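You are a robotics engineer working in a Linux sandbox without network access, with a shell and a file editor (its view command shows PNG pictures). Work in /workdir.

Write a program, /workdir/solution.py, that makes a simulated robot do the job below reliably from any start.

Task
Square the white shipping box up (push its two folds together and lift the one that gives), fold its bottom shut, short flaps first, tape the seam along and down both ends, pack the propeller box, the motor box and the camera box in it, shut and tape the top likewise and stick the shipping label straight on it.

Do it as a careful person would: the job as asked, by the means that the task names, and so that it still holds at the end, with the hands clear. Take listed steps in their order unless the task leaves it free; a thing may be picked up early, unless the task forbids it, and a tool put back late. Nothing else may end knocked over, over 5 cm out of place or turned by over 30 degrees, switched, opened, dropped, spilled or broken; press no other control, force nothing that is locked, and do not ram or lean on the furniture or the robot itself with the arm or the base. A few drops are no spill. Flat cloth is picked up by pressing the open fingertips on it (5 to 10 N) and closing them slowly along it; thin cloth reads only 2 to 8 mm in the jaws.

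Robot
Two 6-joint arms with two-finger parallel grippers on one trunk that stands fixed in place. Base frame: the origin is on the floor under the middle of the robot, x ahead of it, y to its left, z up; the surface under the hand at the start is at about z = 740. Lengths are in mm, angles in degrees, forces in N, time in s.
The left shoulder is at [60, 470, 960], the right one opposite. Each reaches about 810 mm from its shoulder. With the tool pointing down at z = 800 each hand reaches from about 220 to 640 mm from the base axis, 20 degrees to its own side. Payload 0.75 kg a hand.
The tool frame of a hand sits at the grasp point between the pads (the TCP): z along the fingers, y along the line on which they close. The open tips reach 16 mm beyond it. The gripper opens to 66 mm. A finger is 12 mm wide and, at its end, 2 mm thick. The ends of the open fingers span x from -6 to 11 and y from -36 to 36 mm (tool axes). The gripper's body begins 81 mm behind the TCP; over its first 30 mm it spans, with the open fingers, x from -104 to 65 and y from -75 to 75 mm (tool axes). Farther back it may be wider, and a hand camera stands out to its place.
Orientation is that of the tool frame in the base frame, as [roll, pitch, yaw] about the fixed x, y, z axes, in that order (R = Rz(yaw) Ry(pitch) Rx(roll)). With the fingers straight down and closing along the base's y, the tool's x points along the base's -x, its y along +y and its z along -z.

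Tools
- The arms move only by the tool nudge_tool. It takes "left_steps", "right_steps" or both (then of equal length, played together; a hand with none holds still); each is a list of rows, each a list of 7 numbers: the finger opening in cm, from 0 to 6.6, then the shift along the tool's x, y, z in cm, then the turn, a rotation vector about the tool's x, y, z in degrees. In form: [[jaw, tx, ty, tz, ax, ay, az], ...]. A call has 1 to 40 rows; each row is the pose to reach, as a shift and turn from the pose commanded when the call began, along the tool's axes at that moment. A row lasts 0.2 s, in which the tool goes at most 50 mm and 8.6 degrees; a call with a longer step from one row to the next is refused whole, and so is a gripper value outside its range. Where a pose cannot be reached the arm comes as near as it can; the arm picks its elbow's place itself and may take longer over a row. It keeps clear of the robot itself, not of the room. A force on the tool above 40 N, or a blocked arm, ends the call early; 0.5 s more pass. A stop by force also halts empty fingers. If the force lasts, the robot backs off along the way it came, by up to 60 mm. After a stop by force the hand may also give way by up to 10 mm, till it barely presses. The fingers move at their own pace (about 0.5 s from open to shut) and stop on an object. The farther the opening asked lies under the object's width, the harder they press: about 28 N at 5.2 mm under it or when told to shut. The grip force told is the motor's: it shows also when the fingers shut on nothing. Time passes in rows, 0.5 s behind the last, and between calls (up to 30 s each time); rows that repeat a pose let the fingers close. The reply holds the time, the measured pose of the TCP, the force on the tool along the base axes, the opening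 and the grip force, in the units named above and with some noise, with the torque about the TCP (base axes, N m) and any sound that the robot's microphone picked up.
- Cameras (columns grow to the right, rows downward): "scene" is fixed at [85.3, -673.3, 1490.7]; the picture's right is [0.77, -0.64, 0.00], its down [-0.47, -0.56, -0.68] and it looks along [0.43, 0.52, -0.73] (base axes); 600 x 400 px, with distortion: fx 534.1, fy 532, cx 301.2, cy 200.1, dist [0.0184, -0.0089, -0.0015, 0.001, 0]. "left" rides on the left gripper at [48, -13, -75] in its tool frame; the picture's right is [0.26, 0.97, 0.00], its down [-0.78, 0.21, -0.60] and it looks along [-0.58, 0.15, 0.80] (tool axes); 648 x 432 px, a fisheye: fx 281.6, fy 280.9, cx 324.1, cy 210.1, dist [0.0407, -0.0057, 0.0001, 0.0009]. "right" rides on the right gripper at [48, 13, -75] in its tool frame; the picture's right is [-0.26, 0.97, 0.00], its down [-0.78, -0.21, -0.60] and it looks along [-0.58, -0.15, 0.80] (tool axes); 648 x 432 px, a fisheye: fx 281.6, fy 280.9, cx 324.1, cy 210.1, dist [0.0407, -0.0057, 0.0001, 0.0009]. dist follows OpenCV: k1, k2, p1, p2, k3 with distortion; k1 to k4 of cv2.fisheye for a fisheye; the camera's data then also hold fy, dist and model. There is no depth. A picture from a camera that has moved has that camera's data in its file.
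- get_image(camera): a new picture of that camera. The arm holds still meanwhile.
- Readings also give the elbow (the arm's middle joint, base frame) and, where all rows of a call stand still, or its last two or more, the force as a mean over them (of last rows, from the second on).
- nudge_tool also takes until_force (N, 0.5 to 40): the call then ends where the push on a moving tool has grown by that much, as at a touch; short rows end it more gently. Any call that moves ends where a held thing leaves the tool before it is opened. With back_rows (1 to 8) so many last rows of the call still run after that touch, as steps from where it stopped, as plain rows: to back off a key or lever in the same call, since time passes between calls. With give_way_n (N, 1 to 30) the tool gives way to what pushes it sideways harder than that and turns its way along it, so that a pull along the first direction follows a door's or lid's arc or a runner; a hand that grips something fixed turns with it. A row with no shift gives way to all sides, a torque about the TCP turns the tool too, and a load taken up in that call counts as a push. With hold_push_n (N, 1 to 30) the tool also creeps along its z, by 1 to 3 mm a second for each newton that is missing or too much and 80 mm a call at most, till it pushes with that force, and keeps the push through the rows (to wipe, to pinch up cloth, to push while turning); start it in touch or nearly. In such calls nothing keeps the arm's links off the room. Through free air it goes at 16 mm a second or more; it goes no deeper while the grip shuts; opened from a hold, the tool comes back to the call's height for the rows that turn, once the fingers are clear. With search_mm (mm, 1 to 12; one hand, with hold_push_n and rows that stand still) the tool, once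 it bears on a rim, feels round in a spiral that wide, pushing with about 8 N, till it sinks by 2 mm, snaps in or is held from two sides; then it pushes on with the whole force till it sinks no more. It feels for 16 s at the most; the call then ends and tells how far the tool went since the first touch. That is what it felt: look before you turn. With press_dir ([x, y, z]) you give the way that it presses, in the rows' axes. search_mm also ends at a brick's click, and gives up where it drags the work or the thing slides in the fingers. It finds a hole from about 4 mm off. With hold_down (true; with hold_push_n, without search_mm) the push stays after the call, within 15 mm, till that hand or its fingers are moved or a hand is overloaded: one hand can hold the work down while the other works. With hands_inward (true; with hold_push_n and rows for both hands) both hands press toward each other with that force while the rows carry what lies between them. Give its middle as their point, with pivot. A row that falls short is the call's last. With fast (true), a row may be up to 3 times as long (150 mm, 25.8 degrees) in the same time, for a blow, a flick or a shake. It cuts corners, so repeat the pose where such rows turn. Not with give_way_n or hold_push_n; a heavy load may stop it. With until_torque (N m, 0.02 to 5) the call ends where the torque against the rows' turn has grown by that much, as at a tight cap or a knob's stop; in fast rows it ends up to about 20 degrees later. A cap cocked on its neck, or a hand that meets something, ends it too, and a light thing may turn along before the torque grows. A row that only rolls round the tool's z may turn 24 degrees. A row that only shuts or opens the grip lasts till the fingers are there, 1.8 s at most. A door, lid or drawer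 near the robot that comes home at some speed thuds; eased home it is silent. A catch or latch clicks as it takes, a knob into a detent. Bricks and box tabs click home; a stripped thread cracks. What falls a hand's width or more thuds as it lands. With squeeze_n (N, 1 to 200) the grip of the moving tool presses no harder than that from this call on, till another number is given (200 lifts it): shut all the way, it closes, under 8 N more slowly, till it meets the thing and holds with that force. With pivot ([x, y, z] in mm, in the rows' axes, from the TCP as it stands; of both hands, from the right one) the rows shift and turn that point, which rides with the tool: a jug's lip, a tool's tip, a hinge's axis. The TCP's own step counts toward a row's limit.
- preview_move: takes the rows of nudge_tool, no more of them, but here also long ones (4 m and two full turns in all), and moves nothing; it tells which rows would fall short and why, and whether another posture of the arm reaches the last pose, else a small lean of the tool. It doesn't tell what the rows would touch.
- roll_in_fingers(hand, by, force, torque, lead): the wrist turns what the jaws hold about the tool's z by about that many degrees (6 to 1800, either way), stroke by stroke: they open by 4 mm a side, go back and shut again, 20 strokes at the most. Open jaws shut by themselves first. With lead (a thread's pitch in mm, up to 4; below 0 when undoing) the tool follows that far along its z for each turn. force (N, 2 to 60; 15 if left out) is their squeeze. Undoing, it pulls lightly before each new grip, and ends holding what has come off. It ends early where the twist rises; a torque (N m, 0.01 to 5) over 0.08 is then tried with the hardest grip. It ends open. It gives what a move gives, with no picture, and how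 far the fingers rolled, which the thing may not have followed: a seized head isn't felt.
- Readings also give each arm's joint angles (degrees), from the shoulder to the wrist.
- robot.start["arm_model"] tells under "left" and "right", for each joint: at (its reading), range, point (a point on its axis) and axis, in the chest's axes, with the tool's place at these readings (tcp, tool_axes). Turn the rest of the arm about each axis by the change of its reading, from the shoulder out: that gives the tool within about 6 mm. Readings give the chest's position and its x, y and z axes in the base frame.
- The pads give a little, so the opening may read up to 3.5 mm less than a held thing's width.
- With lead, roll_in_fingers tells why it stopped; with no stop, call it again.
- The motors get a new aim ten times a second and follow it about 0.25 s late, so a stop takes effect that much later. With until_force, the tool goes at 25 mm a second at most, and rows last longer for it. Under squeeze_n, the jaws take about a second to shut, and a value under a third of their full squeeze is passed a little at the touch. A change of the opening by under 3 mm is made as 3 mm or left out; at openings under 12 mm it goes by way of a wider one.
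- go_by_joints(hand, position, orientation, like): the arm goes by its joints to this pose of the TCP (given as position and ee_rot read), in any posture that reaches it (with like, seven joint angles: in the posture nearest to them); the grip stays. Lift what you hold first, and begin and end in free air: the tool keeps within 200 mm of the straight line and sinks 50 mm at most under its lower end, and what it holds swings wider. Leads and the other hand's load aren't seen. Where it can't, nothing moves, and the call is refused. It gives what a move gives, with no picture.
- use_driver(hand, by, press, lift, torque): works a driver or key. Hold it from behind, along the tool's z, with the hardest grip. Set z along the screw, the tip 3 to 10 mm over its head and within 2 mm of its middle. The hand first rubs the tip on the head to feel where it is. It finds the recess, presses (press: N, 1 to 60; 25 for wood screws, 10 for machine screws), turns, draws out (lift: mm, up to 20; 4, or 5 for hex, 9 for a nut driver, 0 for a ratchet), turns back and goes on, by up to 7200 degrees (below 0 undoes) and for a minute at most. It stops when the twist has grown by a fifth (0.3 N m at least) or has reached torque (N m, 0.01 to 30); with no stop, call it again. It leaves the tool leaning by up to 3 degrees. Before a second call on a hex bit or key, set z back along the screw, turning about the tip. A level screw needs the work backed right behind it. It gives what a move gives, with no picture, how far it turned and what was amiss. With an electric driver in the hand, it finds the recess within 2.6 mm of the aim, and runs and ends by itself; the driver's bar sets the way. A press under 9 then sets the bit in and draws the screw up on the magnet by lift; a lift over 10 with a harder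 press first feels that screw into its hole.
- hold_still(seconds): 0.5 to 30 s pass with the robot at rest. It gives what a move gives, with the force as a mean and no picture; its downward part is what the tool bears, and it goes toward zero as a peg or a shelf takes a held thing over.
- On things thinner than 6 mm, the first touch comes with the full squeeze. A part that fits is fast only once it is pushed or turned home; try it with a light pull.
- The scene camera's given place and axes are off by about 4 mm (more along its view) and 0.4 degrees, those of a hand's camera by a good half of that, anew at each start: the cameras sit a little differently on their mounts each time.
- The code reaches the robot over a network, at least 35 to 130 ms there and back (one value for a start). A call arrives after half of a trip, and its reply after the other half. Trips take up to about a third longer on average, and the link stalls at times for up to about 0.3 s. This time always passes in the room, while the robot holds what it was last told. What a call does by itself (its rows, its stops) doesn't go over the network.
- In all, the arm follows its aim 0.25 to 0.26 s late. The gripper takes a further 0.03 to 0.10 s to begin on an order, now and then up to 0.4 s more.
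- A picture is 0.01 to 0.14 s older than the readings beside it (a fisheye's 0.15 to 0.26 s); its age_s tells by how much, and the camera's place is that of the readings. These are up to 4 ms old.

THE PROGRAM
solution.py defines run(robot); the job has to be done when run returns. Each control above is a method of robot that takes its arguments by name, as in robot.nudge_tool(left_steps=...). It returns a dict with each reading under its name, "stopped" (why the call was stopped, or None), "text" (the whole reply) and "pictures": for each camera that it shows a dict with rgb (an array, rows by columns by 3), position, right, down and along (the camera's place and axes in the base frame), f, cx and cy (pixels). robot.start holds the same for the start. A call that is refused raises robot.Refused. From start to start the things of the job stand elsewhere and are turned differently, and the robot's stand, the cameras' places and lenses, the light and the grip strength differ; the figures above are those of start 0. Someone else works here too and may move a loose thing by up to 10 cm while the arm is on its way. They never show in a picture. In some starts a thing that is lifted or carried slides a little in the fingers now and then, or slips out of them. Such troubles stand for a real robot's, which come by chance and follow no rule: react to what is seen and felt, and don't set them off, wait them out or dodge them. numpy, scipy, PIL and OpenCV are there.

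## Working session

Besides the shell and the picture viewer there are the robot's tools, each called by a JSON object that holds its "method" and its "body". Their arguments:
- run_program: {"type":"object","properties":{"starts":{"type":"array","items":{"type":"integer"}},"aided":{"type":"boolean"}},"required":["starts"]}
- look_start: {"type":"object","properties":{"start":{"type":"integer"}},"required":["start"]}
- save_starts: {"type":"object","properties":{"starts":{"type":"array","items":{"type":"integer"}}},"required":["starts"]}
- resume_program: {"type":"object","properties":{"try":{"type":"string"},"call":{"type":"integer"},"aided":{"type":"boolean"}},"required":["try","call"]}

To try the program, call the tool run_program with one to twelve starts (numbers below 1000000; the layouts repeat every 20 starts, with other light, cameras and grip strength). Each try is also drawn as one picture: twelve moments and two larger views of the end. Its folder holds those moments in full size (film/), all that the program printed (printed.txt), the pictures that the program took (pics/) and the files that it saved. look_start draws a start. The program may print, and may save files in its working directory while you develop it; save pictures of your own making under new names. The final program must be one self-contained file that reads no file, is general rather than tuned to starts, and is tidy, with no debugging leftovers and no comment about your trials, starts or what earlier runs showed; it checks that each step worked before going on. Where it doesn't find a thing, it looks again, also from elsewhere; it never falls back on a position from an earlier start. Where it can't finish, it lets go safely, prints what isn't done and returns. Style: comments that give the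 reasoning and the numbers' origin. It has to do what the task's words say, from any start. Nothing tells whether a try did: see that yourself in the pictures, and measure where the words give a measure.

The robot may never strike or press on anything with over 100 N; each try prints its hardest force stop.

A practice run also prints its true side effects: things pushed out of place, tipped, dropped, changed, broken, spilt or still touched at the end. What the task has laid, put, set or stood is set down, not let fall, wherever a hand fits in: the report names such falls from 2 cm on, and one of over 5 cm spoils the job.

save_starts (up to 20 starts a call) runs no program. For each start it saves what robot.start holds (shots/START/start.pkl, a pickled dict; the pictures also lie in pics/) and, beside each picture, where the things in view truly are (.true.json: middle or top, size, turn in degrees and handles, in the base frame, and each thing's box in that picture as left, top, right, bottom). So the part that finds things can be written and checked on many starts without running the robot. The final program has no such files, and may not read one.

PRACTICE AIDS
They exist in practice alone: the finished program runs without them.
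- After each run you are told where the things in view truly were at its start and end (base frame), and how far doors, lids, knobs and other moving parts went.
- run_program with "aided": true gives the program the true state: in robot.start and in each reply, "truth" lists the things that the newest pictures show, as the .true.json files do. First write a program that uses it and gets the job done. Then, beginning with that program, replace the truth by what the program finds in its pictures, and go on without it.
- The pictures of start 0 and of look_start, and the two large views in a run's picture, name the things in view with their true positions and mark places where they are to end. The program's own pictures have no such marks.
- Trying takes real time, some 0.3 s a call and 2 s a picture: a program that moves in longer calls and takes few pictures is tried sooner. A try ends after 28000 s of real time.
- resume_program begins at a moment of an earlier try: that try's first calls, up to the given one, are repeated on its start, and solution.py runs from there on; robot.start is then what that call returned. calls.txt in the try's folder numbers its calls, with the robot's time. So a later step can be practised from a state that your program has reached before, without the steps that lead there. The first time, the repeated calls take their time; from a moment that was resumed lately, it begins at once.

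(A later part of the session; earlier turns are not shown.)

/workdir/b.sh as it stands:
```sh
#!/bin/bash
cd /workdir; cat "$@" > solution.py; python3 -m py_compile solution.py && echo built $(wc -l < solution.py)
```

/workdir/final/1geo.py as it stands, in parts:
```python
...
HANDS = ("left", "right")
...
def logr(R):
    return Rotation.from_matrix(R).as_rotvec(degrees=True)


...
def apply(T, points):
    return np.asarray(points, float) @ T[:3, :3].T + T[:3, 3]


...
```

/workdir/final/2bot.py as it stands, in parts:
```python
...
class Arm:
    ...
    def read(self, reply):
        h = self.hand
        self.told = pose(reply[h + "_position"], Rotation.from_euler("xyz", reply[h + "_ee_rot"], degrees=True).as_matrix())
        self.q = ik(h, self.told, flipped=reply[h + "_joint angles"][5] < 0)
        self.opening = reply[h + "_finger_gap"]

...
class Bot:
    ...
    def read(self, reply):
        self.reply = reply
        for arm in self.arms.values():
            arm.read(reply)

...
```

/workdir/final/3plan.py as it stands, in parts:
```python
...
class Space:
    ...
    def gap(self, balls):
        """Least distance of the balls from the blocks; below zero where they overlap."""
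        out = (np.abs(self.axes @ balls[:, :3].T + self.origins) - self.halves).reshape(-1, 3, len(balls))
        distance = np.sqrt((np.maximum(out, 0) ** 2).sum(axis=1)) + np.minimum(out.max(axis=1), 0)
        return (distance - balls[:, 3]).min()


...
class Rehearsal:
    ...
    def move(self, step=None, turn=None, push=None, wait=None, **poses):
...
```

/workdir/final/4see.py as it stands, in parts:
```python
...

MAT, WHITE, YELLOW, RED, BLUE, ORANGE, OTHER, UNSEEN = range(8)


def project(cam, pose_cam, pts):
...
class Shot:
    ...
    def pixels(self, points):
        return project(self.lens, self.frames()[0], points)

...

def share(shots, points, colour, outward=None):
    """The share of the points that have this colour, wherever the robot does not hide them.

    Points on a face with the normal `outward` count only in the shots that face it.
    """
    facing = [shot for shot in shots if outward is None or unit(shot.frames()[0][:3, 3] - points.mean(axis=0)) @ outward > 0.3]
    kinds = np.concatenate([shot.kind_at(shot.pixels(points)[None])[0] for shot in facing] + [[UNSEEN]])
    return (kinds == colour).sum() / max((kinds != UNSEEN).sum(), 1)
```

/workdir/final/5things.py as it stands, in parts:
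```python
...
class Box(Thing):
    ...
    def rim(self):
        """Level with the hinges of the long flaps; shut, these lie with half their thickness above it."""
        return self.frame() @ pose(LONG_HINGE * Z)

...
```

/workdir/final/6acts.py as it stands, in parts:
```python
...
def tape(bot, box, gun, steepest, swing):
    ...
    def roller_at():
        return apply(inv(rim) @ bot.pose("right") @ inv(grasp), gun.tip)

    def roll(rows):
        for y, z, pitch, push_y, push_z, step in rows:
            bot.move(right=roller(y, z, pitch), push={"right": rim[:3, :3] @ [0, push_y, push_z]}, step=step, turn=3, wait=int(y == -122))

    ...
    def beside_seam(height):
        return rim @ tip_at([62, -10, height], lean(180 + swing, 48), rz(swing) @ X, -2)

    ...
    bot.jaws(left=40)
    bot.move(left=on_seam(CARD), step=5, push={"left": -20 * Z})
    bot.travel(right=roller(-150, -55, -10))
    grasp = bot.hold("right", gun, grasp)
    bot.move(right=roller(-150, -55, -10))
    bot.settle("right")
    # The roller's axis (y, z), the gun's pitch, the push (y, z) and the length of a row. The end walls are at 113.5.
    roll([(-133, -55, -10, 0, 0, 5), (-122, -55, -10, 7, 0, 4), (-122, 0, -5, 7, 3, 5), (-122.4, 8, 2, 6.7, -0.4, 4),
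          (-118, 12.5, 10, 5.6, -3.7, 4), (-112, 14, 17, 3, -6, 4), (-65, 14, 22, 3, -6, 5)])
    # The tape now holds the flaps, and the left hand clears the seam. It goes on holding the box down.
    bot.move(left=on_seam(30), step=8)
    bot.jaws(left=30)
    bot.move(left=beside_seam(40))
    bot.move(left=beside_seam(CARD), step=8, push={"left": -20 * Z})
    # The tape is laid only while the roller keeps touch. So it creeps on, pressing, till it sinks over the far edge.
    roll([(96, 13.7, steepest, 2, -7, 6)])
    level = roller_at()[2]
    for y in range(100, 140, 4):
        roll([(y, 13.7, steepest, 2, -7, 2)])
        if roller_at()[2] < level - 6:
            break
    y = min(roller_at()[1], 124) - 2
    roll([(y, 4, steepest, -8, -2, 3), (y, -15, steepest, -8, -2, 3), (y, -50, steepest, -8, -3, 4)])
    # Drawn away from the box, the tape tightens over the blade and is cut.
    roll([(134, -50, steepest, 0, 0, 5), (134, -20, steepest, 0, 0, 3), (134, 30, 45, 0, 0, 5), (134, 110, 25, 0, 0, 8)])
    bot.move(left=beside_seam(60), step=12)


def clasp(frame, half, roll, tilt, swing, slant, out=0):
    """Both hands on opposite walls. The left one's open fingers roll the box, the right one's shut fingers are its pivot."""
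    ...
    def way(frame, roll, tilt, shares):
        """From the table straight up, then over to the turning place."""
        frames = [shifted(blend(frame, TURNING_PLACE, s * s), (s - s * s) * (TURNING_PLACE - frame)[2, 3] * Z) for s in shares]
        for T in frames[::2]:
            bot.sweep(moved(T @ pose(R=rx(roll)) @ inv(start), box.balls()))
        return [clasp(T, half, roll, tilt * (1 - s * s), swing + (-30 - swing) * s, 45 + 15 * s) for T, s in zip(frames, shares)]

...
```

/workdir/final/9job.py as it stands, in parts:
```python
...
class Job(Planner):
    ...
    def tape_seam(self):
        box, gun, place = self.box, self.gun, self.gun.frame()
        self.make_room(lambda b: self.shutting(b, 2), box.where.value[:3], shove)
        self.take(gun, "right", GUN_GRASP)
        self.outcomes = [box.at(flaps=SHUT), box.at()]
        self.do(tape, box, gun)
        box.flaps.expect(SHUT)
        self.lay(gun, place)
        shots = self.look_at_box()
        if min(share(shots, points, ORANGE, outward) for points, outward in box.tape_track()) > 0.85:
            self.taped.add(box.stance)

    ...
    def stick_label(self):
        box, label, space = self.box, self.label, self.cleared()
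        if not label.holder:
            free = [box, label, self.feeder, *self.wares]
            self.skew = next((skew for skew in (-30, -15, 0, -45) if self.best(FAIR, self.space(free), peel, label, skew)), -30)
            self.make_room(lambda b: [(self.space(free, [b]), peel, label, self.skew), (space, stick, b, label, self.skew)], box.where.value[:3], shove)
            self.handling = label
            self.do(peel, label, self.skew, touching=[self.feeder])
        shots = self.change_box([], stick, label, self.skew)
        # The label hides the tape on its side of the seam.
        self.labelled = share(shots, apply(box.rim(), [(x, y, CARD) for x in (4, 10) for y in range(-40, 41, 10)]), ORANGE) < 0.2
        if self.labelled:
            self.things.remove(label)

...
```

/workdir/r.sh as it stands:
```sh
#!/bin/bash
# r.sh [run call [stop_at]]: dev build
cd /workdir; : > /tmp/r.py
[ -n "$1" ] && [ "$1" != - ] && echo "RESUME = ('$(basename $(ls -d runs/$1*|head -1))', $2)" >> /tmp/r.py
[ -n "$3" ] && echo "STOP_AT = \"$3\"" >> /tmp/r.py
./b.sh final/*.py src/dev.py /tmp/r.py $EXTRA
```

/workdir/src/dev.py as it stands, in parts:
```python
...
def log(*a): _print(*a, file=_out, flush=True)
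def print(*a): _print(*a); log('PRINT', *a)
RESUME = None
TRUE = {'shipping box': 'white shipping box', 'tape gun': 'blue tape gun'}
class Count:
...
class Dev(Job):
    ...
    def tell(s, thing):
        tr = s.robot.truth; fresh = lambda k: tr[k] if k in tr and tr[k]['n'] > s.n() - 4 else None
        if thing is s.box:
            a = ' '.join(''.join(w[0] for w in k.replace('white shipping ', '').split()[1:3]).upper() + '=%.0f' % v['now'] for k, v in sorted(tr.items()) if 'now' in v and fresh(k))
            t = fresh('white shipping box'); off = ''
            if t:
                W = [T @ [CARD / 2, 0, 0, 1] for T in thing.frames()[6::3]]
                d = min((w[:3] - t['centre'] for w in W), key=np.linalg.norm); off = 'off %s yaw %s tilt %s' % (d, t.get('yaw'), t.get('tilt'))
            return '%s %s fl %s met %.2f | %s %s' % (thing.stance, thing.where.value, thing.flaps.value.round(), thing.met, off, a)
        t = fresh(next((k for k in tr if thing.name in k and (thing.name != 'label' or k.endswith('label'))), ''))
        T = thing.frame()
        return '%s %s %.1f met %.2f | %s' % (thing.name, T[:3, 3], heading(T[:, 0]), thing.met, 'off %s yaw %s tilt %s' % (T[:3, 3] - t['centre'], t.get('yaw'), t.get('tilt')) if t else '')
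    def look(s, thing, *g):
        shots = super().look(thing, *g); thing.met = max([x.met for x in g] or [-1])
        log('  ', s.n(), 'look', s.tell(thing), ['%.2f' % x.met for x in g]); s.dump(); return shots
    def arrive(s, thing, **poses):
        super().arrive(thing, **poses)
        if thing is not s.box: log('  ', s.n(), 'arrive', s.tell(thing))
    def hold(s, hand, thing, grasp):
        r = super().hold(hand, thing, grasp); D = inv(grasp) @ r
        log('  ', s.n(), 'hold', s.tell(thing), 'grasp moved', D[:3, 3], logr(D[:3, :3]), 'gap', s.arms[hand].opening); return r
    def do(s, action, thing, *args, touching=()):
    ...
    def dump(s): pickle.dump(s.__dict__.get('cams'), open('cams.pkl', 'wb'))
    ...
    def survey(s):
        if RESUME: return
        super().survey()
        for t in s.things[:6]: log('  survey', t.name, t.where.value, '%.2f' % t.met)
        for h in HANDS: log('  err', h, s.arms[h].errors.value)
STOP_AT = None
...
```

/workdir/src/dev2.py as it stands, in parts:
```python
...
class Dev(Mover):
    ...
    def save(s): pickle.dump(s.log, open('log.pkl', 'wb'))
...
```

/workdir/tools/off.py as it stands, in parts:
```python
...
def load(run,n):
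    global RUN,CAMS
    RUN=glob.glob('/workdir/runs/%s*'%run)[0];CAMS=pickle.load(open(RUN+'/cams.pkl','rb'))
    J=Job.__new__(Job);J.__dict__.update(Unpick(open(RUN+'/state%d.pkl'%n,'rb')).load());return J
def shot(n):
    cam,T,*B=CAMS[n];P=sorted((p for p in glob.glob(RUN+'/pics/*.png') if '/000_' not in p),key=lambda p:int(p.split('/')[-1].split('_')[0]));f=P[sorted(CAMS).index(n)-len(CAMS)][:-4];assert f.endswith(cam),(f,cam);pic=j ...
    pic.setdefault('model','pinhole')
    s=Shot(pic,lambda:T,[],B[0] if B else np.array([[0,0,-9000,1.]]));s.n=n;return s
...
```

```bash
cd /workdir; cut -c1-200 runs/069_start30/out.txt
```

```text
  survey propeller box [394.   53.5 -88.3] 0.86
  survey motor box [300.7   3.7 -86.3] 0.77
  survey camera box [285.1 124.3 -41.2] 0.69
  survey shipping box [ 382.8 -181.5   -0.4    2.5] 0.82
  survey tape gun [ 418.2 -565.9   10.7] 0.72
  survey label [515.8  82.9  -0.2] 0.77
  err left [ 1.7 -0.4  0.3 -5.3 -1.4 -1.5 -1.8  1.9  0.7 -0.2  0.6]
  err right [-0.1 -0.2  0.5 -0.6  0.9  2.5  5.6  0.4  1.8  0.   0.5]
STEP 51 lay the tape gun ready t=98 cpu=5
  51 pick tape g room 78 ()
   55 arrive tape gun [ 417.7 -566.2  769. ] 11.0 met 0.72 | off [-1.3 -0.2  0. ] yaw 10.0 tilt 0
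   65 hold tape gun [ 417.6 -566.5  768.7] 9.8 met 0.71 | off [-1.4 -1.5 -0.3] yaw 10.0 tilt 0 grasp moved [ 0.1 -0.2  0.5] [ 0.1 -0.8 -1.3] gap 21.8
  66 put tape g room 67 ()
   67 hold tape gun [ 411.4 -567.5  832.9] 11.5 met 0.60 | off [-2.6 -1.5  3.9] yaw 11.0 tilt 26 grasp moved [ 0.7 -0.2 -0.3] [  0.5 -22.1   1.9] gap 21.8
   69 hold tape gun [ 398.5 -699.6  823.3] 19.6 met 0.64 | off [-4.5 -1.6  2.3] yaw 20.0 tilt 21 grasp moved [ 3.8 -0.  -0.1] [ -0.9 -20.8   0. ] gap 21.8
   79 look tape gun [ 405.4 -698.5  769. ] 20.3 met -1.00 | off [-1.6 -0.5  0. ] yaw 20.0 tilt 0 []
STEP 79 open the flat box t=132 cpu=6
  79 pick propel room 2 ()
   83 arrive propeller box [393.6  53.5 755. ] -88.3 met 0.86 | off [ 0.6 -1.5  0. ] yaw -88.0 tilt 0
   88 hold propeller box [393.7  52.1 754. ] -88.6 met 0.78 | off [-0.3 -1.9 -1. ] yaw -88.0 tilt 0 grasp moved [ 0.2 -0.1 -0.8] [-0.1  0.9  0.3] gap 42.2
  89 put propel room 17 ()
   90 hold propeller box [393.3  53.2 832.9] -88.5 met 0.83 | off [ 0.3 -1.8 -1.1] yaw -88.0 tilt 0 grasp moved [0.1 0.2 0.2] [ 0.1  0.2 -0.3] gap 42.2
   92 hold propeller box [310.3 281.1 823.6] 0.1 met 0.86 | off [ 2.3 -1.9 -0.4] yaw 1.0 tilt 1 grasp moved [-0.2 -0.1 -0.1] [-0.  -0.2  0.3] gap 42.2
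  98 pick motor  room 44 ()
   102 arrive motor box [300.7   3.1 760. ] -86.3 met 0.77 | off [ 0.7 -1.9  0. ] yaw -86.0 tilt 0
   114 hold motor box [302.3   2.9 760.6] -86.3 met 0.84 | off [ 0.3 -2.1 -1.4] yaw -86.0 tilt 0 grasp moved [ 1.3 -0.5 -0.6] [-0.6 -0.3 -0. ] gap 50.5
  115 put motor  room 44 ()
   116 hold motor box [299.9   3.  839.9] -85.9 met 0.84 | off [ 1.9 -2.  -1.1] yaw -85.0 tilt 0 grasp moved [0.  0.1 0. ] [ 0.  -0.3  0.1] gap 50.5
   118 hold motor box [450.8 282.  830. ] -0.6 met 0.77 | off [ 1.8 -1.  -2. ] yaw 0.0 tilt 1 grasp moved [ 0.1 -0.1  0. ] [ 0.  -0.  -0.1] gap 50.5
  124 slide shippi room 29 (-45, (24, -90), (0, 1)) [ 409.8 -154.5   17.6    2.5]
   141 look lying [ 409.4 -151.2   17.6    2.7] fl [0. 0. 0. 0.] met 0.82 | off [ 0.4 -2.2 -0.2] yaw -72.0 tilt 0 BB=0 BT=0 BW=178 FB=0 LB=0 LT=0 LW=2 RB=-0 RT=-0 RW=2 ['0.82', '0.82']
  141 open_up shippi room 19 ()
   160 look lying [ 405.5 -149.4   17.1   38.1] fl [0. 0. 0. 0.] met 0.77 | off [-0.5 -1.4 -0.2] yaw -73.0 tilt 0 BB=0 BT=0 BW=143 FB=1 LB=0 LT=0 LW=37 RB=-0 RT=-0 RW=37 ['0.76', '0.77', '0.76', '0.77
STEP 160 stand the box bottom up t=259 cpu=9
  160 stand_up shippi room 23 (1,) [333.  -87.   10.   48.1]
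   175 look on flaps [328.4 -98.8  10.1  47.1] fl [-1. -0.  1. -1.] met 0.64 | off [ 1.7 -1.5 -0.5] yaw -80.0 tilt 90 BB=1 BT=0 BW=133 FB=1 LB=0 LT=0 LW=47 RB=-0 RT=-0 RW=47 ['0.64', '0.63', '0.12', '
STEP 175 square the box t=294 cpu=11
  175 carry shippi room 18 ((0, 0),) [328.4 -98.8  10.1  90. ]
    share 0 180 0.01
   193 look on flaps [328.1 -99.4  10.1  89.6] fl [-0. -0.  2.  2.] met 0.62 | off [ 1.4 -0.4 -0.5] yaw -80.0 tilt 90 BB=1 BW=91 FB=1 FT=1 LB=0 LT=0 LW=89 RB=0 RT=-0 RW=89 ['0.62', '0.61', '0.60']
STEP 193 fold the bottom's short flaps t=333 cpu=11
  193 pick camera room 8 ()
   197 arrive camera box [284.3 123.7 757. ] -41.5 met 0.69 | off [ 0.3 -1.3  0. ] yaw -41.0 tilt 0
   201 hold camera box [285.5 124.2 756.6] -41.1 met 0.80 | off [ 0.5 -1.8 -0.4] yaw -41.0 tilt 0 grasp moved [ 1.1 -0.3 -0.2] [ 0.2  0.6 -0. ] gap 46.9
  202 put camera room 16 ()
   203 hold camera box [284.2 123.7 835.5] -41.7 met 0.68 | off [ 1.2 -1.3 -0.5] yaw -41.0 tilt 0 grasp moved [-0.1 -0.2 -0.2] [-0.2  0.   0.1] gap 46.9
   205 hold camera box [273.3 202.  827.5] -0.3 met 0.79 | off [ 1.3 -2.  -0.5] yaw 0.0 tilt 1 grasp moved [-0.   0.3  0.4] [ 0.8  0.3 -0.1] gap 46.9
  211 carry shippi room 18 ((0, 0),) [360.  -45.   48.   89.6]
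   230 look on flaps [359.4 -47.   48.4  88.9] fl [-0. -1. -0.  2.] met 0.62 | off [ 1.4 -2.5 -0.5] yaw -42.0 tilt 90 BB=1 BW=91 FB=1 FT=1 LB=0 LT=0 LW=89 RB=0 RT=-0 RW=89 ['0.62', '0.18']
  230 crease shippi room 28 ((12, 12),)
  call 240 STOP stopped in row 3 (left hand): the held thing left the tool; the commanded pose is now the measured o []
   251 look on flaps [356.4 -47.6  47.   86.9] fl [86. 86. -1.  2.] met 0.67 | off [ 0.2 -0.9 -0.5] yaw -43.0 tilt 90 BB=1 BW=92 FB=1 FT=1 LB=87 LT=0 LW=88 RB=88 RT=-0 RW=88 ['0.67', '0.61', '0.65', '
STEP 251 fold the bottom's long flaps t=429 cpu=14
  251 fold shippi room 38 ((35, 35),)
   266 look on flaps [356.1 -49.8  46.3  87.2] fl [86. 86. 45. 46.] met 0.64 | off [ 1.4 -1.7 -0.5] yaw -44.0 tilt 90 BB=47 BT=-0 BW=93 FB=47 FT=2 LB=89 LT=0 LW=87 RB=89 RT=-0 RW=87 ['0.64', '0.53', '
STEP 266 tape the bottom t=453 cpu=15
  266 pick tape g room 34 ()
   270 arrive tape gun [ 404.9 -697.9  769. ] 21.0 met -1.00 | off [-2.1  0.1  0. ] yaw 20.0 tilt 0
   274 hold tape gun [ 403.9 -700.7  770.2] 21.0 met 0.52 | off [-3.1 -2.7  1.2] yaw 20.0 tilt 0 grasp moved [ 2.7 -0.4  1.3] [ 0.2 -1.5 -0.1] gap 21.8
  275 tape shippi room 26 (55, 25)
   276 hold tape gun [ 399.4 -699.9  848.4] 21.6 met 0.63 | off [-2.6 -2.9  2.4] yaw 21.0 tilt 3 grasp moved [ 2.5 -0.4  3.5] [1.  1.6 1.1] gap 21.8
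   290 hold tape gun [ 518.5 -205.8  987. ] 126.8 met 0.75 | off [-1.5 -6.8  0. ] yaw 123.0 tilt 92 grasp moved [-0.2 -0.   2. ] [-0.   1.8  0.1] gap 21.8
    heard 298:rip 302:rip, rip 303:rip 306:rip, rip, rip, rip, rip 307:rip 309:rip 315:rip 320:snap
  321 put tape g room 30 ()
   322 hold tape gun [ 250.6   49.9 1169. ] -49.8 met 0.77 | off [ 0.6 -3.1  2. ] yaw -46.0 tilt 90 grasp moved [-1.2 -1.1 -1.9] [ 1.5 -2.2 -2.2] gap 22.4
   325 hold tape gun [ 403.6 -695.1  836.2] 22.2 met 0.68 | off [-4.4 -5.1  4.2] yaw 23.0 tilt 6 grasp moved [-0.1  0.8  1.7] [0.1 4.2 2.2] gap 21.8
   337 look on flaps [356.2 -51.4  46.5  86.8] fl [90. 90. 91. 89.] met 0.60 | off [ 1.5 -1.2 -0.5] yaw -43.0 tilt 90 BB=90 BT=-1 BW=93 FB=90 FT=2 LB=90 LT=0 LW=87 RB=90 RT=-0 RW=87 ['0.60', '0.48']
    share 5 54 1.00
    share 5 14 0.21
    share 5 14 0.79
STEP 337 tape the bottom t=592 cpu=17
  337 pick tape g room 34 ()
   342 arrive tape gun [ 409.7 -695.   769. ] 22.2 met 0.68 | off [-2.3 -0.   0. ] yaw 21.0 tilt 0
   351 hold tape gun [ 408.9 -695.3  769.7] 21.7 met 0.55 | off [-2.1 -1.3  0.7] yaw 21.0 tilt 0 grasp moved [ 2.3 -0.1  0. ] [ 0.5 -2.4 -0.2] gap 21.8
  352 tape shippi room 26 (55, 25)
   353 hold tape gun [ 404.8 -695.6  847.5] 22.5 met 0.68 | off [-3.2 -2.6  2.5] yaw 23.0 tilt 3 grasp moved [2.  0.1 3.5] [1.2 1.3 0.8] gap 21.8
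   364 hold tape gun [ 518.5 -207.1  985.8] 127.4 met 0.72 | off [-1.5 -7.1 -0.2] yaw 122.0 tilt 92 grasp moved [-0.1  0.1  2.1] [0.2 1.8 0. ] gap 21.8
    heard 369:rip, rip 373:rip, rip, rip 377:rip, rip, rip, rip, rip 379:rip 391:snap
  392 put tape g room 27 ()
   393 hold tape gun [ 248.5   49.1 1170.2] -49.9 met 0.75 | off [-0.5 -3.9  3.2] yaw -46.0 tilt 90 grasp moved [-1.1 -0.9 -0.7] [ 1.7 -2.4 -1.5] gap 22.1
   396 hold tape gun [ 401.4 -697.5  835.2] 22.9 met 0.66 | off [-5.6 -4.5  5.2] yaw 24.0 tilt 8 grasp moved [-0.   1.1  2.9] [-2.   7.7  1.1] gap 21.8
   410 look on flaps [358.9 -55.5  46.   87.4] fl [90. 90. 89. 89.] met 0.69 | off [ 1.2 -1.3 -0.5] yaw -44.0 tilt 90 BB=90 BW=93 FB=90 FT=2 LB=90 LT=0 LW=87 RB=90 RT=-0 RW=87 ['0.69', '0.69']
    share 5 54 1.00
    share 5 14 0.21
    share 5 14 0.96
STEP 410 tape the bottom t=733 cpu=19
  410 pick tape g room 34 ()
   415 arrive tape gun [ 413.6 -697.5  769. ] 22.3 met 0.66 | off [-2.4  0.5  0. ] yaw 21.0 tilt 0
   424 hold tape gun [ 412.8 -697.5  769.2] 22.6 met 0.53 | off [-2.2 -1.5  0.2] yaw 21.0 tilt 0 grasp moved [ 2.  -0.1 -0.3] [-0.4 -1.8 -0.5] gap 21.8
  425 tape shippi room 27 (55, 25)
   426 hold tape gun [ 409.7 -697.7  845.2] 23.3 met 0.64 | off [-2.3 -1.7  1.2] yaw 23.0 tilt 4 grasp moved [1.7 0.2 1.9] [0.1 1.8 0.8] gap 21.8
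   440 hold tape gun [ 520.2 -212.9  987.4] 125.8 met 0.76 | off [-0.8 -5.9 -0.6] yaw 121.0 tilt 93 grasp moved [-0.2 -0.2  2.8] [0.7 1.7 0.3] gap 21.8
    heard 445:rip, rip 449:rip, rip 453:rip, rip, rip, rip, rip 455:rip 460:rip 466:snap
  467 put tape g room 28 ()
   468 hold tape gun [ 254.5   44.6 1173.3] -50.2 met 0.75 | off [ 0.5 -3.4  2.3] yaw -46.0 tilt 90 grasp moved [-1.  -0.9 -1.9] [ 1.2 -2.5 -1.2] gap 22.1
   471 hold tape gun [ 402.2 -697.3  836.2] 22.4 met 0.68 | off [-5.8 -4.3  4.2] yaw 22.0 tilt 5 grasp moved [-0.1  0.8  4. ] [-1.4  4.9  1. ] gap 21.8
   482 look on flaps [360.5 -59.5  46.1  87.2] fl [90. 90. 90. 89.] met 0.65 | off [ 1.7 -2.3 -0.5] yaw -44.0 tilt 90 BB=90 BW=93 FB=90 FT=2 LB=90 LT=0 LW=87 RB=90 RT=-0 RW=87 ['0.65', '0.64']
    share 5 54 1.00
    share 5 14 0.21
    share 5 14 0.68
STEP 482 tape the bottom t=874 cpu=20
  482 pick tape g room 35 ()
   486 arrive tape gun [ 413.  -696.4  769. ] 21.4 met 0.68 | off [-2.   0.6  0. ] yaw 20.0 tilt 0
   495 hold tape gun [ 412.2 -697.5  769.5] 21.0 met 0.59 | off [-2.8 -1.5  0.5] yaw 20.0 tilt 0 grasp moved [ 1.6 -0.  -0.4] [ 0.3 -2.1 -0.3] gap 21.8
  496 tape shippi room 28 (55, 25)
   497 hold tape gun [ 408.5 -696.5  846.3] 22.0 met 0.63 | off [-2.5 -2.5  2.3] yaw 22.0 tilt 4 grasp moved [1.2 0.2 1.5] [0.3 1.7 0.8] gap 21.8
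   508 hold tape gun [ 521.5 -215.9  985.8] 125.9 met 0.72 | off [-1.5 -5.9 -0.2] yaw 121.0 tilt 92 grasp moved [-0.2 -0.1  2.7] [0.3 2.  0.2] gap 21.8
    heard 516:rip, rip 520:rip, rip 524:rip, rip, rip, rip, rip 532:snap, rip 539:snap
  540 put tape g room 29 ()
   541 hold tape gun [ 255.3   40.8 1166.3] -49.9 met 0.75 | off [ 0.3 -4.2  2.3] yaw -47.0 tilt 89 grasp moved [-1.9 -1.  -1.7] [ 1.7 -1.9 -2.3] gap 22.4
   544 hold tape gun [ 403.  -696.4  832.4] 22.1 met 0.76 | off [-5.  -4.4  4.4] yaw 23.0 tilt 8 grasp moved [-0.1  0.5  2.1] [0.1 6.7 2.2] gap 21.8
   557 look on flaps [362.3 -63.9  45.9  87.2] fl [90. 90. 90. 89.] met 0.73 | off [ 1.3 -1.4 -0.5] yaw -44.0 tilt 90 BB=90 BW=93 FB=90 FT=2 LB=90 LT=0 LW=87 RB=90 RT=-0 RW=87 ['0.73', '0.72']
    share 5 54 1.00
    share 5 14 0.14
    share 5 14 0.61
STEP 557 tape the bottom t=1017 cpu=22
  557 shove shippi room 42 (90, 50, -30) [362.3 -36.9  45.9  87.2]
   579 look on flaps [361.  -38.5  48.1  87.2] fl [90. 90. 90. 89.] met 0.65 | off [ 1.2 -1.2 -0.5] yaw -42.0 tilt 90 BB=90 BW=93 FB=90 FT=1 LB=90 LT=0 LW=87 RB=90 RT=-0 RW=87 ['0.65', '0.65']
  579 pick tape g room 34 ()
   583 arrive tape gun [ 411.8 -694.8  769. ] 22.9 met 0.76 | off [-2.2  0.2  0. ] yaw 22.0 tilt 0
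   588 hold tape gun [ 411.5 -697.6  769.7] 22.9 met 0.58 | off [-2.5 -2.6  0.7] yaw 22.0 tilt 0 grasp moved [2.1 0.1 0.2] [-0.1 -2.  -0. ] gap 21.8
  589 tape shippi room 26 (55, 25)
   590 hold tape gun [ 408.2 -695.5  847.2] 23.5 met 0.60 | off [-2.8 -2.5  2.2] yaw 23.0 tilt 3 grasp moved [1.7 0.  1.9] [0.3 1.3 0.8] gap 21.8
   600 hold tape gun [ 528.7 -189.1  984.7] 131.5 met 0.76 | off [-0.3 -6.1 -1.3] yaw 125.0 tilt 92 grasp moved [-0.2 -0.   0.6] [-0.3  1.4  0.2] gap 21.8
    heard 608:rip, rip 612:rip, rip 616:rip, rip, rip, rip, rip 618:rip 630:snap
  631 put tape g room 31 ()
   632 hold tape gun [ 252.    57.1 1170.5] -48.7 met 0.74 | off [ 2.  -3.9  1.5] yaw -44.0 tilt 89 grasp moved [-1.1 -0.6 -1.7] [ 1.3 -2.6 -1.3] gap 22.1
   635 hold tape gun [ 404.  -698.   836.6] 21.4 met 0.66 | off [-4.  -4.   3.6] yaw 22.0 tilt 5 grasp moved [-0.1  0.4  2.5] [0.6 3.4 1.4] gap 21.8
   648 look on flaps [361.6 -41.   48.   87.1] fl [90. 90. 91. 89.] met 0.69 | off [ 0.5 -0.4 -0.5] yaw -42.0 tilt 90 BB=90 BW=93 FB=90 FT=2 LB=90 LT=0 LW=87 RB=90 RT=-0 RW=87 ['0.68', '0.69']
    share 5 54 1.00
    share 5 14 0.14
    share 5 14 0.82
PRINT Giving up: could not tape the bottom. Not done: tape the bottom; turn the box over; bend the long top flaps out; pack the propeller box; pack the motor box; pack the camera box; fold the top's s
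END 651 t=1197 cpu=25
```

```bash
cd /workdir && cat > /tmp/a.py <<'E'
exec(open('/workdir/tools/off.py').read())
J=load('069_start30',337)
ims=[]
for n in (335,336,337,646,647,648):
    s=shot(n); c=s.pixels(J.box.rim()[:3,3])[0]; c=np.clip(c,130,np.array(s.rgb.shape[1::-1])-130).astype(int)
    ims.append(cv2.resize(s.rgb[c[1]-130:c[1]+130,c[0]-130:c[0]+130],(480,480),interpolation=cv2.INTER_CUBIC))
Image.fromarray(np.vstack([np.hstack(ims[:3]),np.hstack(ims[3:])])).save('/workdir/v/m.png')
E
python3 /tmp/a.py
```

```text
(no output)
```

View /workdir/v/m.png

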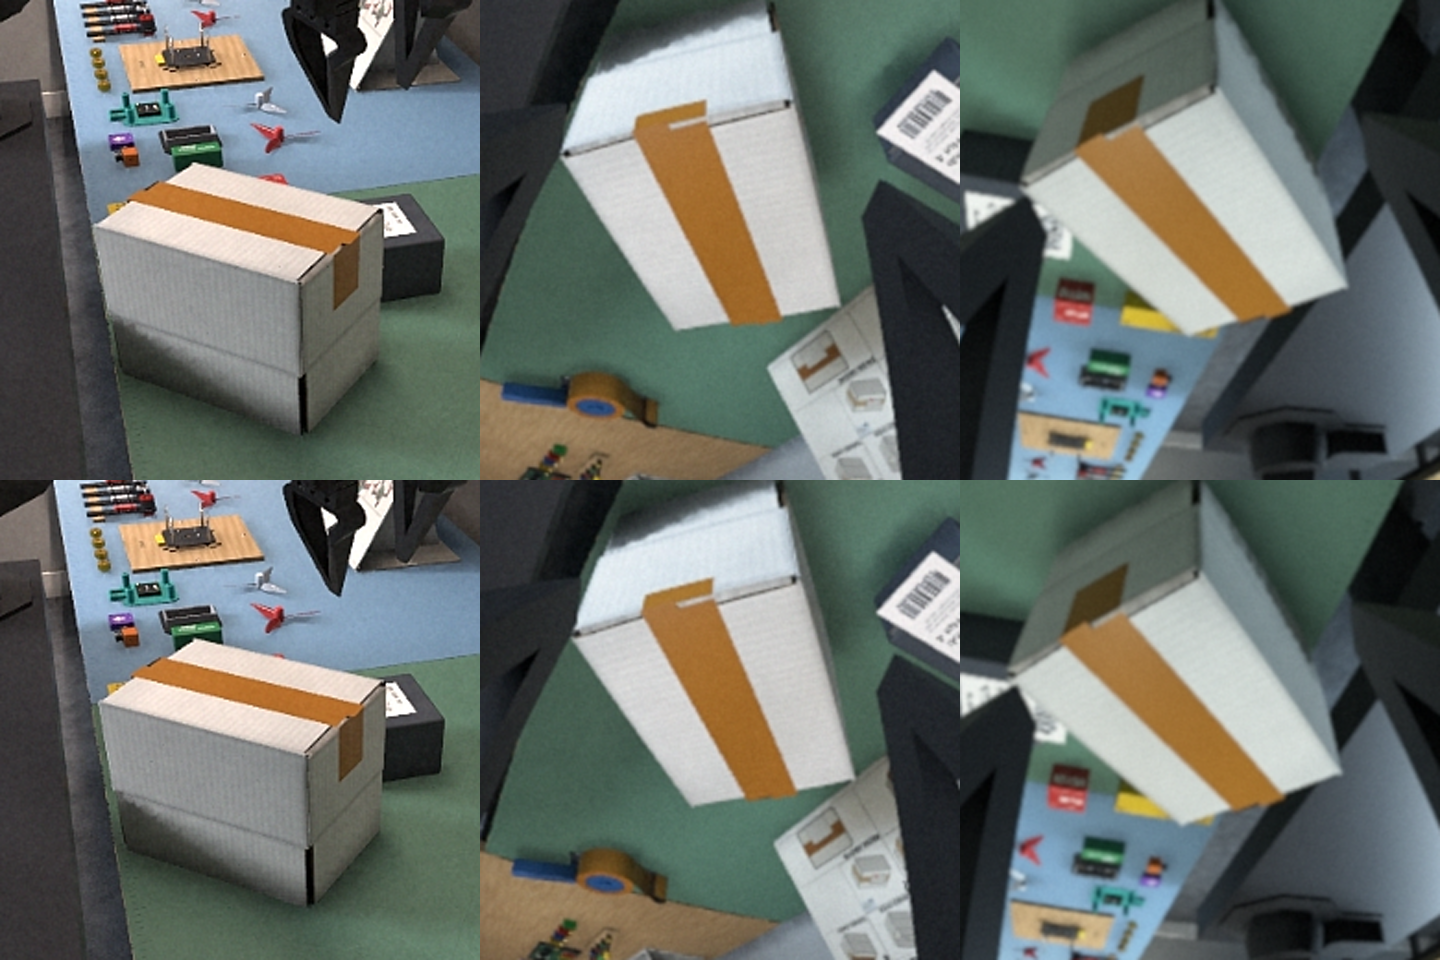

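```bash
cd /workdir && python3 - <<'E'
s=open('src/dev.py').read()
s=s.replace("""        if thing is not s.box: log('  ', s.n(), 'arrive', s.tell(thing))""","""        if thing is not s.box and VERB: log('  ', s.n(), 'arrive', s.tell(thing))""")
s=s.replace("""        log('  ', s.n(), 'hold', s.tell(thing), 'grasp moved', D[:3, 3], logr(D[:3, :3]), 'gap', s.arms[hand].opening); return r""",
"""        if VERB or thing.met < 0.5 or (np.array(gap(grasp, r)) > [5, 5]).any(): log('  ', s.n(), 'hold', s.tell(thing), 'moved', D[:3, 3], logr(D[:3, :3]))
        return r""")
s=s.replace("""RESUME = None\n""","""RESUME = None; VERB = False\n""")
s=s.replace("""['%.2f' % x.met for x in g]); s.dump()""","""*(['%.2f' % x.met for x in g] if VERB else [])); s.dump()""")
s=s.replace("""if 'now' in v and fresh(k))""","""if 'now' in v and fresh(k) and abs(v['now']) > 3)""")
s=s.replace("""        for t in s.things[:6]: log('  survey', t.name, t.where.value, '%.2f' % t.met)
        for h in HANDS: log('  err', h, s.arms[h].errors.value)""","""        log('  survey', *['%.2f' % t.met for t in s.things[:6]], s.box.where.value, *[s.arms[h].errors.value[:6] for h in HANDS])""")
open('src/dev.py','w').write(s)
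E
echo "TRACE['from']=90" > /tmp/y.py; EXTRA="src/trace.py /tmp/y.py" ./r.sh 069_start30 266
```

```text
built 2282
```

{"method": "resume_program", "body": {"try": "069_start30", "call": 266, "aided": true}}

```text
start 30: the program ran to its end; ended at 590 s after 81 calls; force stops 0; side effects: none; picture: runs/070_start30/film.png
truly, at the start (base frame, mm): white shipping box middle [383.0, -180.0, 742.0], turned -90.0 degrees; propeller box middle [393.0, 55.0, 755.0], turned -88.0 degrees; white shipping box inside top [338.0, -180.0, 818.0], turned -90.0 degrees; motor box middle [300.0, 5.0, 760.0], turned -86.0 degrees; camera box middle [284.0, 125.0, 757.0], turned -41.0 degrees; shipping label middle [515.0, 85.0, 815.0], turned -90.0 degrees; white shipping box back wall middle [383.0, -330.0, 751.0], turned to 178.0 degrees (shut 90.0, open 0.0); white shipping box back top flap middle [472.0, -330.0, 751.0], turned to 0.0 degrees (shut 90.0, open 0.0); white shipping box right wall middle [383.0, -365.0, 744.0], turned to 2.0 degrees (shut 90.0, open 0.0); white shipping box right top flap middle [468.0, -365.0, 744.0], turned to -0.0 degrees (shut 90.0, open 0.0); white shipping box back bottom flap middle [294.0, -330.0, 751.0], turned to 0.0 degrees (shut 90.0, open 0.0); white shipping box right bottom flap middle [298.0, -365.0, 744.0], turned to -0.0 degrees (shut 90.0, open 0.0); white shipping box front top flap middle [472.0, -180.0, 742.0], turned to 0.0 degrees (shut 90.0, open 0.0); white shipping box left wall middle [383.0, -145.0, 748.0], turned to 2.0 degrees (shut 90.0, open 0.0); white shipping box left top flap middle [468.0, -145.0, 748.0], turned to 0.0 degrees (shut 90.0, open 0.0); white shipping box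 front bottom flap middle [294.0, -180.0, 742.0], turned to 0.0 degrees (shut 90.0, open 0.0)
truly, at the end (base frame, mm): white shipping box middle [299.0, -104.0, 866.0], turned -44.0 degrees; propeller box middle [310.0, 281.0, 755.0], turned 0.0 degrees; white shipping box inside top [352.0, -48.0, 911.0], turned -44.0 degrees; motor box middle [450.0, 282.0, 760.0], turned 1.0 degrees; camera box middle [272.0, 203.0, 757.0], turned 0.0 degrees; shipping label middle [515.0, 85.0, 815.0], turned -90.0 degrees; white shipping box left bottom flap middle [300.0, -1.0, 913.0], turned to 90.0 degrees (shut 90.0, open 0.0); white shipping box right bottom flap middle [409.0, -100.0, 913.0], turned to 90.0 degrees (shut 90.0, open 0.0); white shipping box left wall middle [274.0, 27.0, 866.0], turned to 87.4 degrees (shut 90.0, open 0.0); white shipping box front bottom flap middle [325.0, -76.0, 917.0], turned to 90.2 degrees (shut 90.0, open 0.0); white shipping box right wall middle [435.0, -128.0, 866.0], turned to 87.4 degrees (shut 90.0, open 0.0); white shipping box back bottom flap middle [383.0, -25.0, 917.0], turned to 90.3 degrees (shut 90.0, open 0.0); white shipping box back wall middle [410.0, 3.0, 866.0], turned to 92.6 degrees (shut 90.0, open 0.0); white shipping box left top flap middle [274.0, 27.0, 782.0], turned to 0.0 degrees (shut 90.0, open 0.0); white shipping box right top flap middle [435.0, -128.0, 782.0], turned to -0.0 degrees (shut 90.0, open 0.0); white shipping box front top flap middle [300.0, -103.0, 778.0], turned to 2.1 degrees (shut 90.0, open 0.0)
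truly, parts that move: white shipping box back wall turns from 90 (shut) to 0 (open) degrees: 178 at the start, 48.7 to 178 on the way, 92.6 at the end; white shipping box back top flap turns from 90 (shut) to 0 (open) degrees: 0 at the start, -2.1 to 1.2 on the way, -0.6 at the end; white shipping box right wall turns from 90 (shut) to 0 (open) degrees: 2 at the start, 2 to 131.3 on the way, 87.4 at the end; white shipping box right top flap turns from 90 (shut) to 0 (open) degrees: -0 at the start, -0 to -0 on the way, -0 at the end; white shipping box back bottom flap turns from 90 (shut) to 0 (open) degrees: 0 at the start, -0.9 to 90.3 on the way, 90.3 at the end; white shipping box right bottom flap turns from 90 (shut) to 0 (open) degrees: -0 at the start, -1 to 148.8 on the way, 90 at the end; white shipping box front top flap turns from 90 (shut) to 0 (open) degrees: 0 at the start, 0 to 3.9 on the way, 2.1 at the end; white shipping box left wall turns from 90 (shut) to 0 (open) degrees: 2 at the start, 2 to 131.3 on the way, 87.4 at the end
```

```bash
cd /workdir && cut -c1-220 runs/070*/out.txt; cut -c1-200 runs/069_start25/out.txt | grep -v "hold\|arrive" | tail -22
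```

```text
STEP 266 tape the bottom t=0 cpu=0
  266 pick tape g room 34 ()
  275 tape shippi room 26 (55, 25)
     304 goal [-0.  96.  13.7] read [ -3.  101.2  10. ] true [ 0.4 94.6 14.6] twist [-3.4  0.2 -0.5] F [-14. -16.  -4.] box [0. 0. 0.] 90 fresh 294:rip, rip 298:rip, rip 302:rip, rip, rip, rip, rip
     306 goal [ -0.  100.   13.7] read [ -2.7 104.7   9.8] true [ 0.2 97.4 14.6] twist [-3.4  0.2 -0.4] F [-12. -17.  -4.] box [0. 0. 0.] 90 fresh
     308 goal [ -0.  104.   13.7] read [ -3.6 108.4   9.9] true [ -1.5 102.7  14.4] twist [-3.3  0.4 -0.8] F [-13. -18.  -4.] box [0. 0. 0.] 90 fresh
     310 goal [ -0.  108.   13.7] read [ -3.1 113.5   9.8] true [ -1.1 108.1  13.5] twist [-2.9  0.4 -0.9] F [-13. -17.  -4.] box [0. 0. 0.] 90 fresh
     312 goal [  0.  112.   13.7] read [ -3.3 117.5  10. ] true [ -0.3 112.7  13.3] twist [-2.8  0.2 -0.4] F [-13. -19.  -4.] box [0. 0. 0.] 90 fresh
     314 goal [ -0.  116.   13.7] read [ -2.9 120.5  10. ] true [ -1.  114.   14.4] twist [-3.2  0.4 -0.8] F [-13. -17.  -4.] box [0. 0. 0.] 90 fresh
     316 goal [ -0.  120.   13.7] read [ -2.6 127.3   9.5] true [ -3.8 130.7   2.2] twist [ 0.7  0.8 -1.6] F [-14. -17.  -6.] box [0. 0. 0.] 90 fresh
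     318 goal [ -0.  124.   13.7] read [ -2.8 132.6   2.8] true [ -3.3 132.4   0.5] twist [-0.3  0.7 -1.5] F [-14. -20.  -8.] box [0. 0. 0.] 90 fresh
     320 goal [  0. 122.   4.] read [  1.4 121.7  -1.1] true [  2.  129.3 -11.6] twist [ 3.6  0.6 -1.3] F [10. 19. -5.] box [0. 0. 0.] 90 fresh
     322 goal [ -0. 122. -15.] read [  2.8 120.6 -17.9] true [  2.8 130.9 -31.1] twist [ 4.6  0.6 -1.4] F [3. 7. 1.] box [0. 0. 0.] 90 fresh 321:snap, rip
     324 goal [ -0. 122. -50.] read [  1.1 121.  -53.2] true [  1.1 129.8 -64.8] twist [ 4.3  0.7 -1.6] F [2. 6. 1.] box [0. 0. 0.] 90 fresh
     326 goal [ -0. 134. -50.] read [ -1.2 135.8 -51.1] true [  0.2 146.5 -64.1] twist [ 4.9  0.5 -1. ] F [-13. -19.  -5.] box [0. 0. 0.] 90 fresh
     328 goal [  0. 134. -20.] read [ -0.1 135.7 -22. ] true [  1.  144.8 -34.6] twist [ 4.5  0.5 -1. ] F [ -0.  -1. -11.] box [0. 0. 0.] 90 fresh
     330 goal [ -0. 134.  30.] read [  1.  139.3  28.5] true [  1.5 151.4  18. ] twist [ 4.3  0.8 -1.1] F [  0.   1. -11.] box [0. 0. 0.] 90 fresh
    heard 331:snap
  332 put tape g room 28 ()
   336 hold tape gun [ 401.1 -698.   835.5] 23.3 met 0.78 | off [-5.9 -4.   4.5] yaw 23.0 tilt 6 moved [-0.2  1.1  2.4] [-2.1  6.3  2. ]
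   347 look on flaps [356.  -52.1  46.3  87. ] fl [90. 90. 90. 89.] met 0.67 | off [ 1.2 -0.8 -0.5] yaw -44.0 tilt 90 BB=90 BW=93 FB=90 LB=90 LW=87 RB=90 RW=87
    share 5 54 0.83
    share 5 14 0.21
    share 5 14 0.71
END 347 t=590 cpu=2
   80 look tape gun [ 417.5 -578.5  769. ] 1.7 met -1.00 | off [7.5 8.5 0. ] yaw 0.0 tilt 0 []
STEP 80 open the flat box t=131 cpu=6
  80 slide shippi room 14 (0, (36, -90), (0, 1)) [ 389.7 -100.4   13.5    2.4]
   96 look lying [389.3 -96.6  13.3   2.4] fl [0. 0. 0. 0.] met 0.78 | off [ 1.3  6.4 -0.2] yaw -77.0 tilt 0 BB=0 BT=0 BW=178 FB=0 LB=0 LW=2 RB=-0 RT=-0 RW=2 ['0.76', '0.78']
  96 open_up shippi room 20 ()
   114 look lying [388.9 -78.8  13.8   2.6] fl [0. 0. 0. 0.] met 0.80 | off [ 0.9  6.2 -0.2] yaw -77.0 tilt 0 BB=0 BT=0 BW=178 FB=0 LB=0 LW=2 RB=-0 RT=0 RW=2 ['0.78', '0.76', '0.77', '0.76', '0.80']
STEP 114 open the flat box t=201 cpu=16
  114 pick camera room 42 ()
  124 put camera room 32 ()
  134 open_up shippi room 20 ()
   153 look lying [388.1 -76.5  13.6   2.7] fl [0. 0. 0. 0.] met 0.79 | off [ 2.1  6.5 -0.2] yaw -77.0 tilt 0 BB=0 BT=0 BW=178 FB=0 LB=0 LT=0 LW=2 RB=0 RT=0 RW=2 ['0.79', '0.78', '0.79', '0.78', '0.78
STEP 153 open the flat box t=265 cpu=17
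  153 open_up shippi room 20 ()
   171 look lying [388.6 -74.7  13.5   2.5] fl [0. 0. 0. 0.] met 0.82 | off [ 1.6  6.3 -0.2] yaw -77.0 tilt 0 BB=0 BT=0 BW=178 FB=0 LB=0 LT=0 LW=2 RB=0 RT=-0 RW=2 ['0.79', '0.82', '0.82', '0.79', '0.8
STEP 171 open the flat box t=299 cpu=18
  171 open_up shippi room 20 ()
   191 look lying [384.7 -56.5  13.7   2.6] fl [0. 0. 0. 0.] met 0.79 | off [ 1.7  6.5 -0.2] yaw -77.0 tilt 0 BB=0 BT=0 BW=178 FB=0 LB=0 LT=0 LW=2 RB=0 RT=-0 RW=2 ['0.76', '0.78', '0.77', '0.79', '0.7
STEP 191 open the flat box t=334 cpu=19
  191 open_up shippi room 20 ()
   209 look lying [385.8 -54.   13.5   2.4] fl [0. 0. 0. 0.] met 0.80 | off [ 1.8  6.  -0.2] yaw -77.0 tilt 0 BB=0 BT=0 BW=178 FB=0 LB=0 LT=0 LW=2 RB=0 RT=-0 RW=2 ['0.77', '0.79', '0.79', '0.80', '0.8
PRINT Giving up: could not open the flat box. Not done: open the flat box; stand the box bottom up; square the box; fold the bottom's short flaps; fold the bottom's long flaps; tape the bottom; turn t
END 212 t=376 cpu=20
```

```bash
cd /workdir && cat > /tmp/a.py <<'E'
exec(open('/workdir/tools/off.py').read())
J=load('070',266)
ims=[]
for n in (304,314,316,320,322,324,328,345,346,347):
    s=shot(n); c=s.pixels(apply(J.box.rim(),[0,90 if n<340 else 30,0]))[0]; h=60 if n<340 else 110; c=np.clip(c,h,np.array(s.rgb.shape[1::-1])-h).astype(int)
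    ims.append(cv2.resize(s.rgb[c[1]-h:c[1]+h,c[0]-h:c[0]+h],(360,360),interpolation=cv2.INTER_CUBIC))
Image.fromarray(np.vstack([np.hstack(ims[:5]),np.hstack(ims[5:])])).save('/workdir/v/m.png')
E
python3 /tmp/a.py
```

```text
(no output)
```

View /workdir/v/m.png

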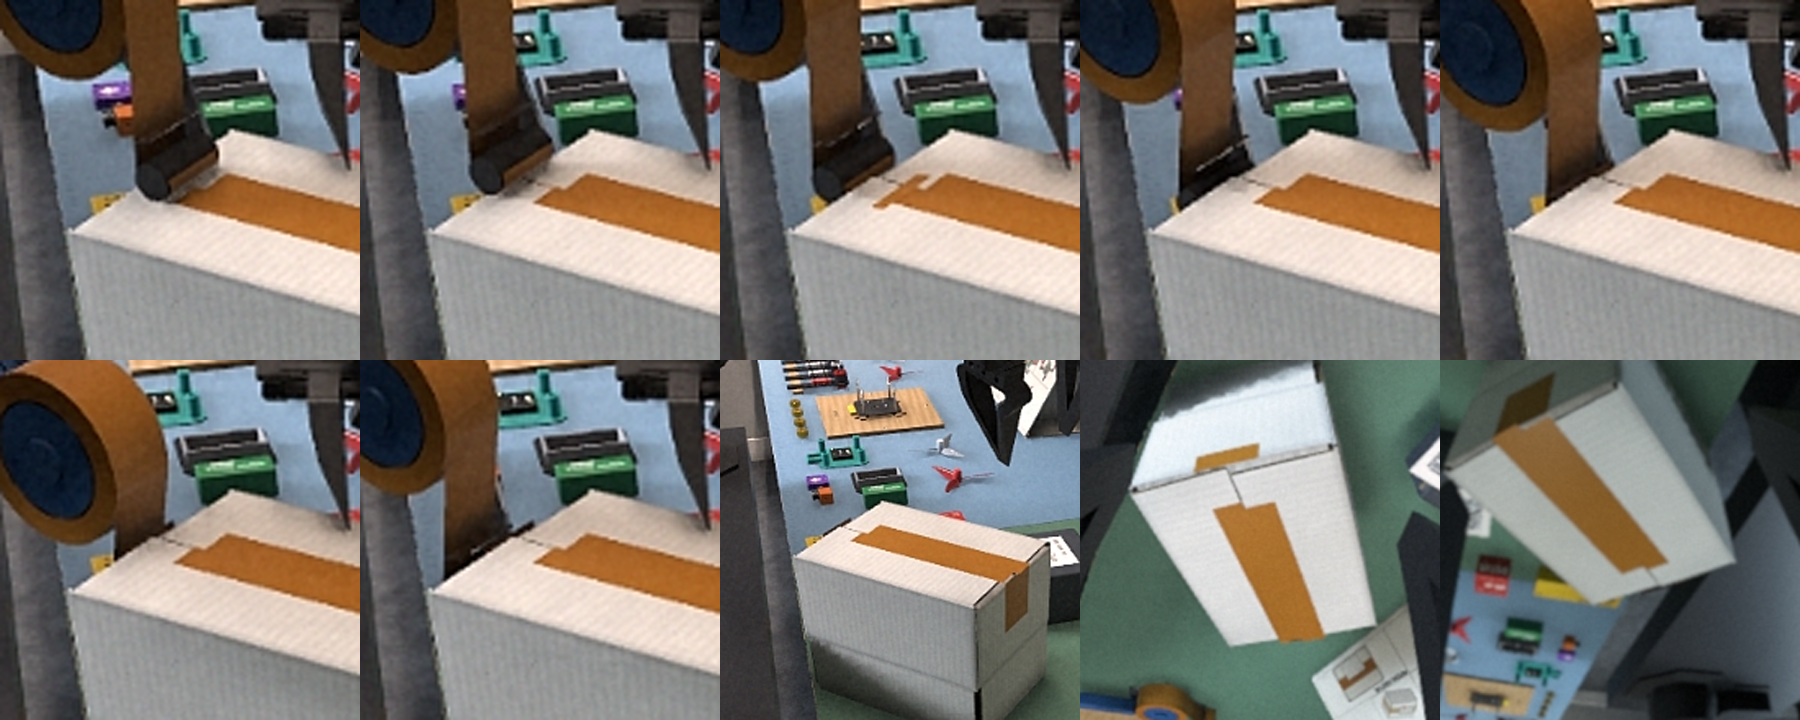

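```bash
cd /workdir && python3 - <<'E'
def sub(f,a,b):
    s=open(f).read(); assert s.count(a)==1,(f,a,s.count(a)); open(f,'w').write(s.replace(a,b))
s=open('final/6acts.py').read()
i=s.index("    # The tape is laid only while the roller keeps touch."); j=s.index("    bot.move(left=beside_seam(60), step=12)\n\n\ndef clasp")
s=s[:i]+'''    # The gun rocks in the jaws by 4 degrees either way. So the roller rides 5 mm higher on the lid than is read, and
    # once it has dropped over the far edge, which is felt for, it hangs 10 mm lower and farther out.
    roll([(96, 8, steepest, 2, -8, 6)])
    level = roller_at()[2]
    for y in range(100, 140, 4):
        roll([(y, 8, steepest, 0, -8, 2)])
        if roller_at()[2] < level - 5:
            break
    roll([(124, 8, steepest, 0, 0, 4), (110, 8, steepest, -8, 0, 3), (110, -46, steepest, -8, -3, 4)])
    # Drawn away from the box, the tape tightens over the blade and is cut.
    roll([(130, -46, steepest, 0, 0, 5), (130, -20, steepest, 0, 0, 3), (134, 30, 45, 0, 0, 5), (134, 110, 25, 0, 0, 8)])
'''+s[j:]
s=s.replace("(-112, 14, 17, 3, -6, 4), (-65, 14, 22, 3, -6, 5)])","(-112, 13, 17, 3, -7, 4), (-65, 12, 22, 3, -7, 5)])")
open('final/6acts.py','w').write(s)
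sub('final/4see.py','''def share(shots, points, colour, outward=None):
    """The share of the points that have this colour, wherever''','''def share(shots, points, colour, outward=None):
    """The share of the points that have this colour (or one of these), wherever''')
sub('final/4see.py','return (kinds == colour).sum() / max','return np.isin(kinds, colour).sum() / max')
sub('final/4see.py','''MAT, WHITE, YELLOW, RED, BLUE, ORANGE, OTHER, UNSEEN = range(8)
''','''MAT, WHITE, YELLOW, RED, BLUE, ORANGE, OTHER, UNSEEN = range(8)
TAPE = ORANGE, YELLOW    # in the mat's green light it is less red
''')
s=open('final/9job.py').read().replace('points, ORANGE, outward','points, TAPE, outward').replace('10)]), ORANGE)','10)]), TAPE)');open('final/9job.py','w').write(s)
E
echo "TRACE['from']=-200" > /tmp/y.py; EXTRA="src/trace.py /tmp/y.py" ./r.sh 069_start30 266
```

```text
built 2283
```

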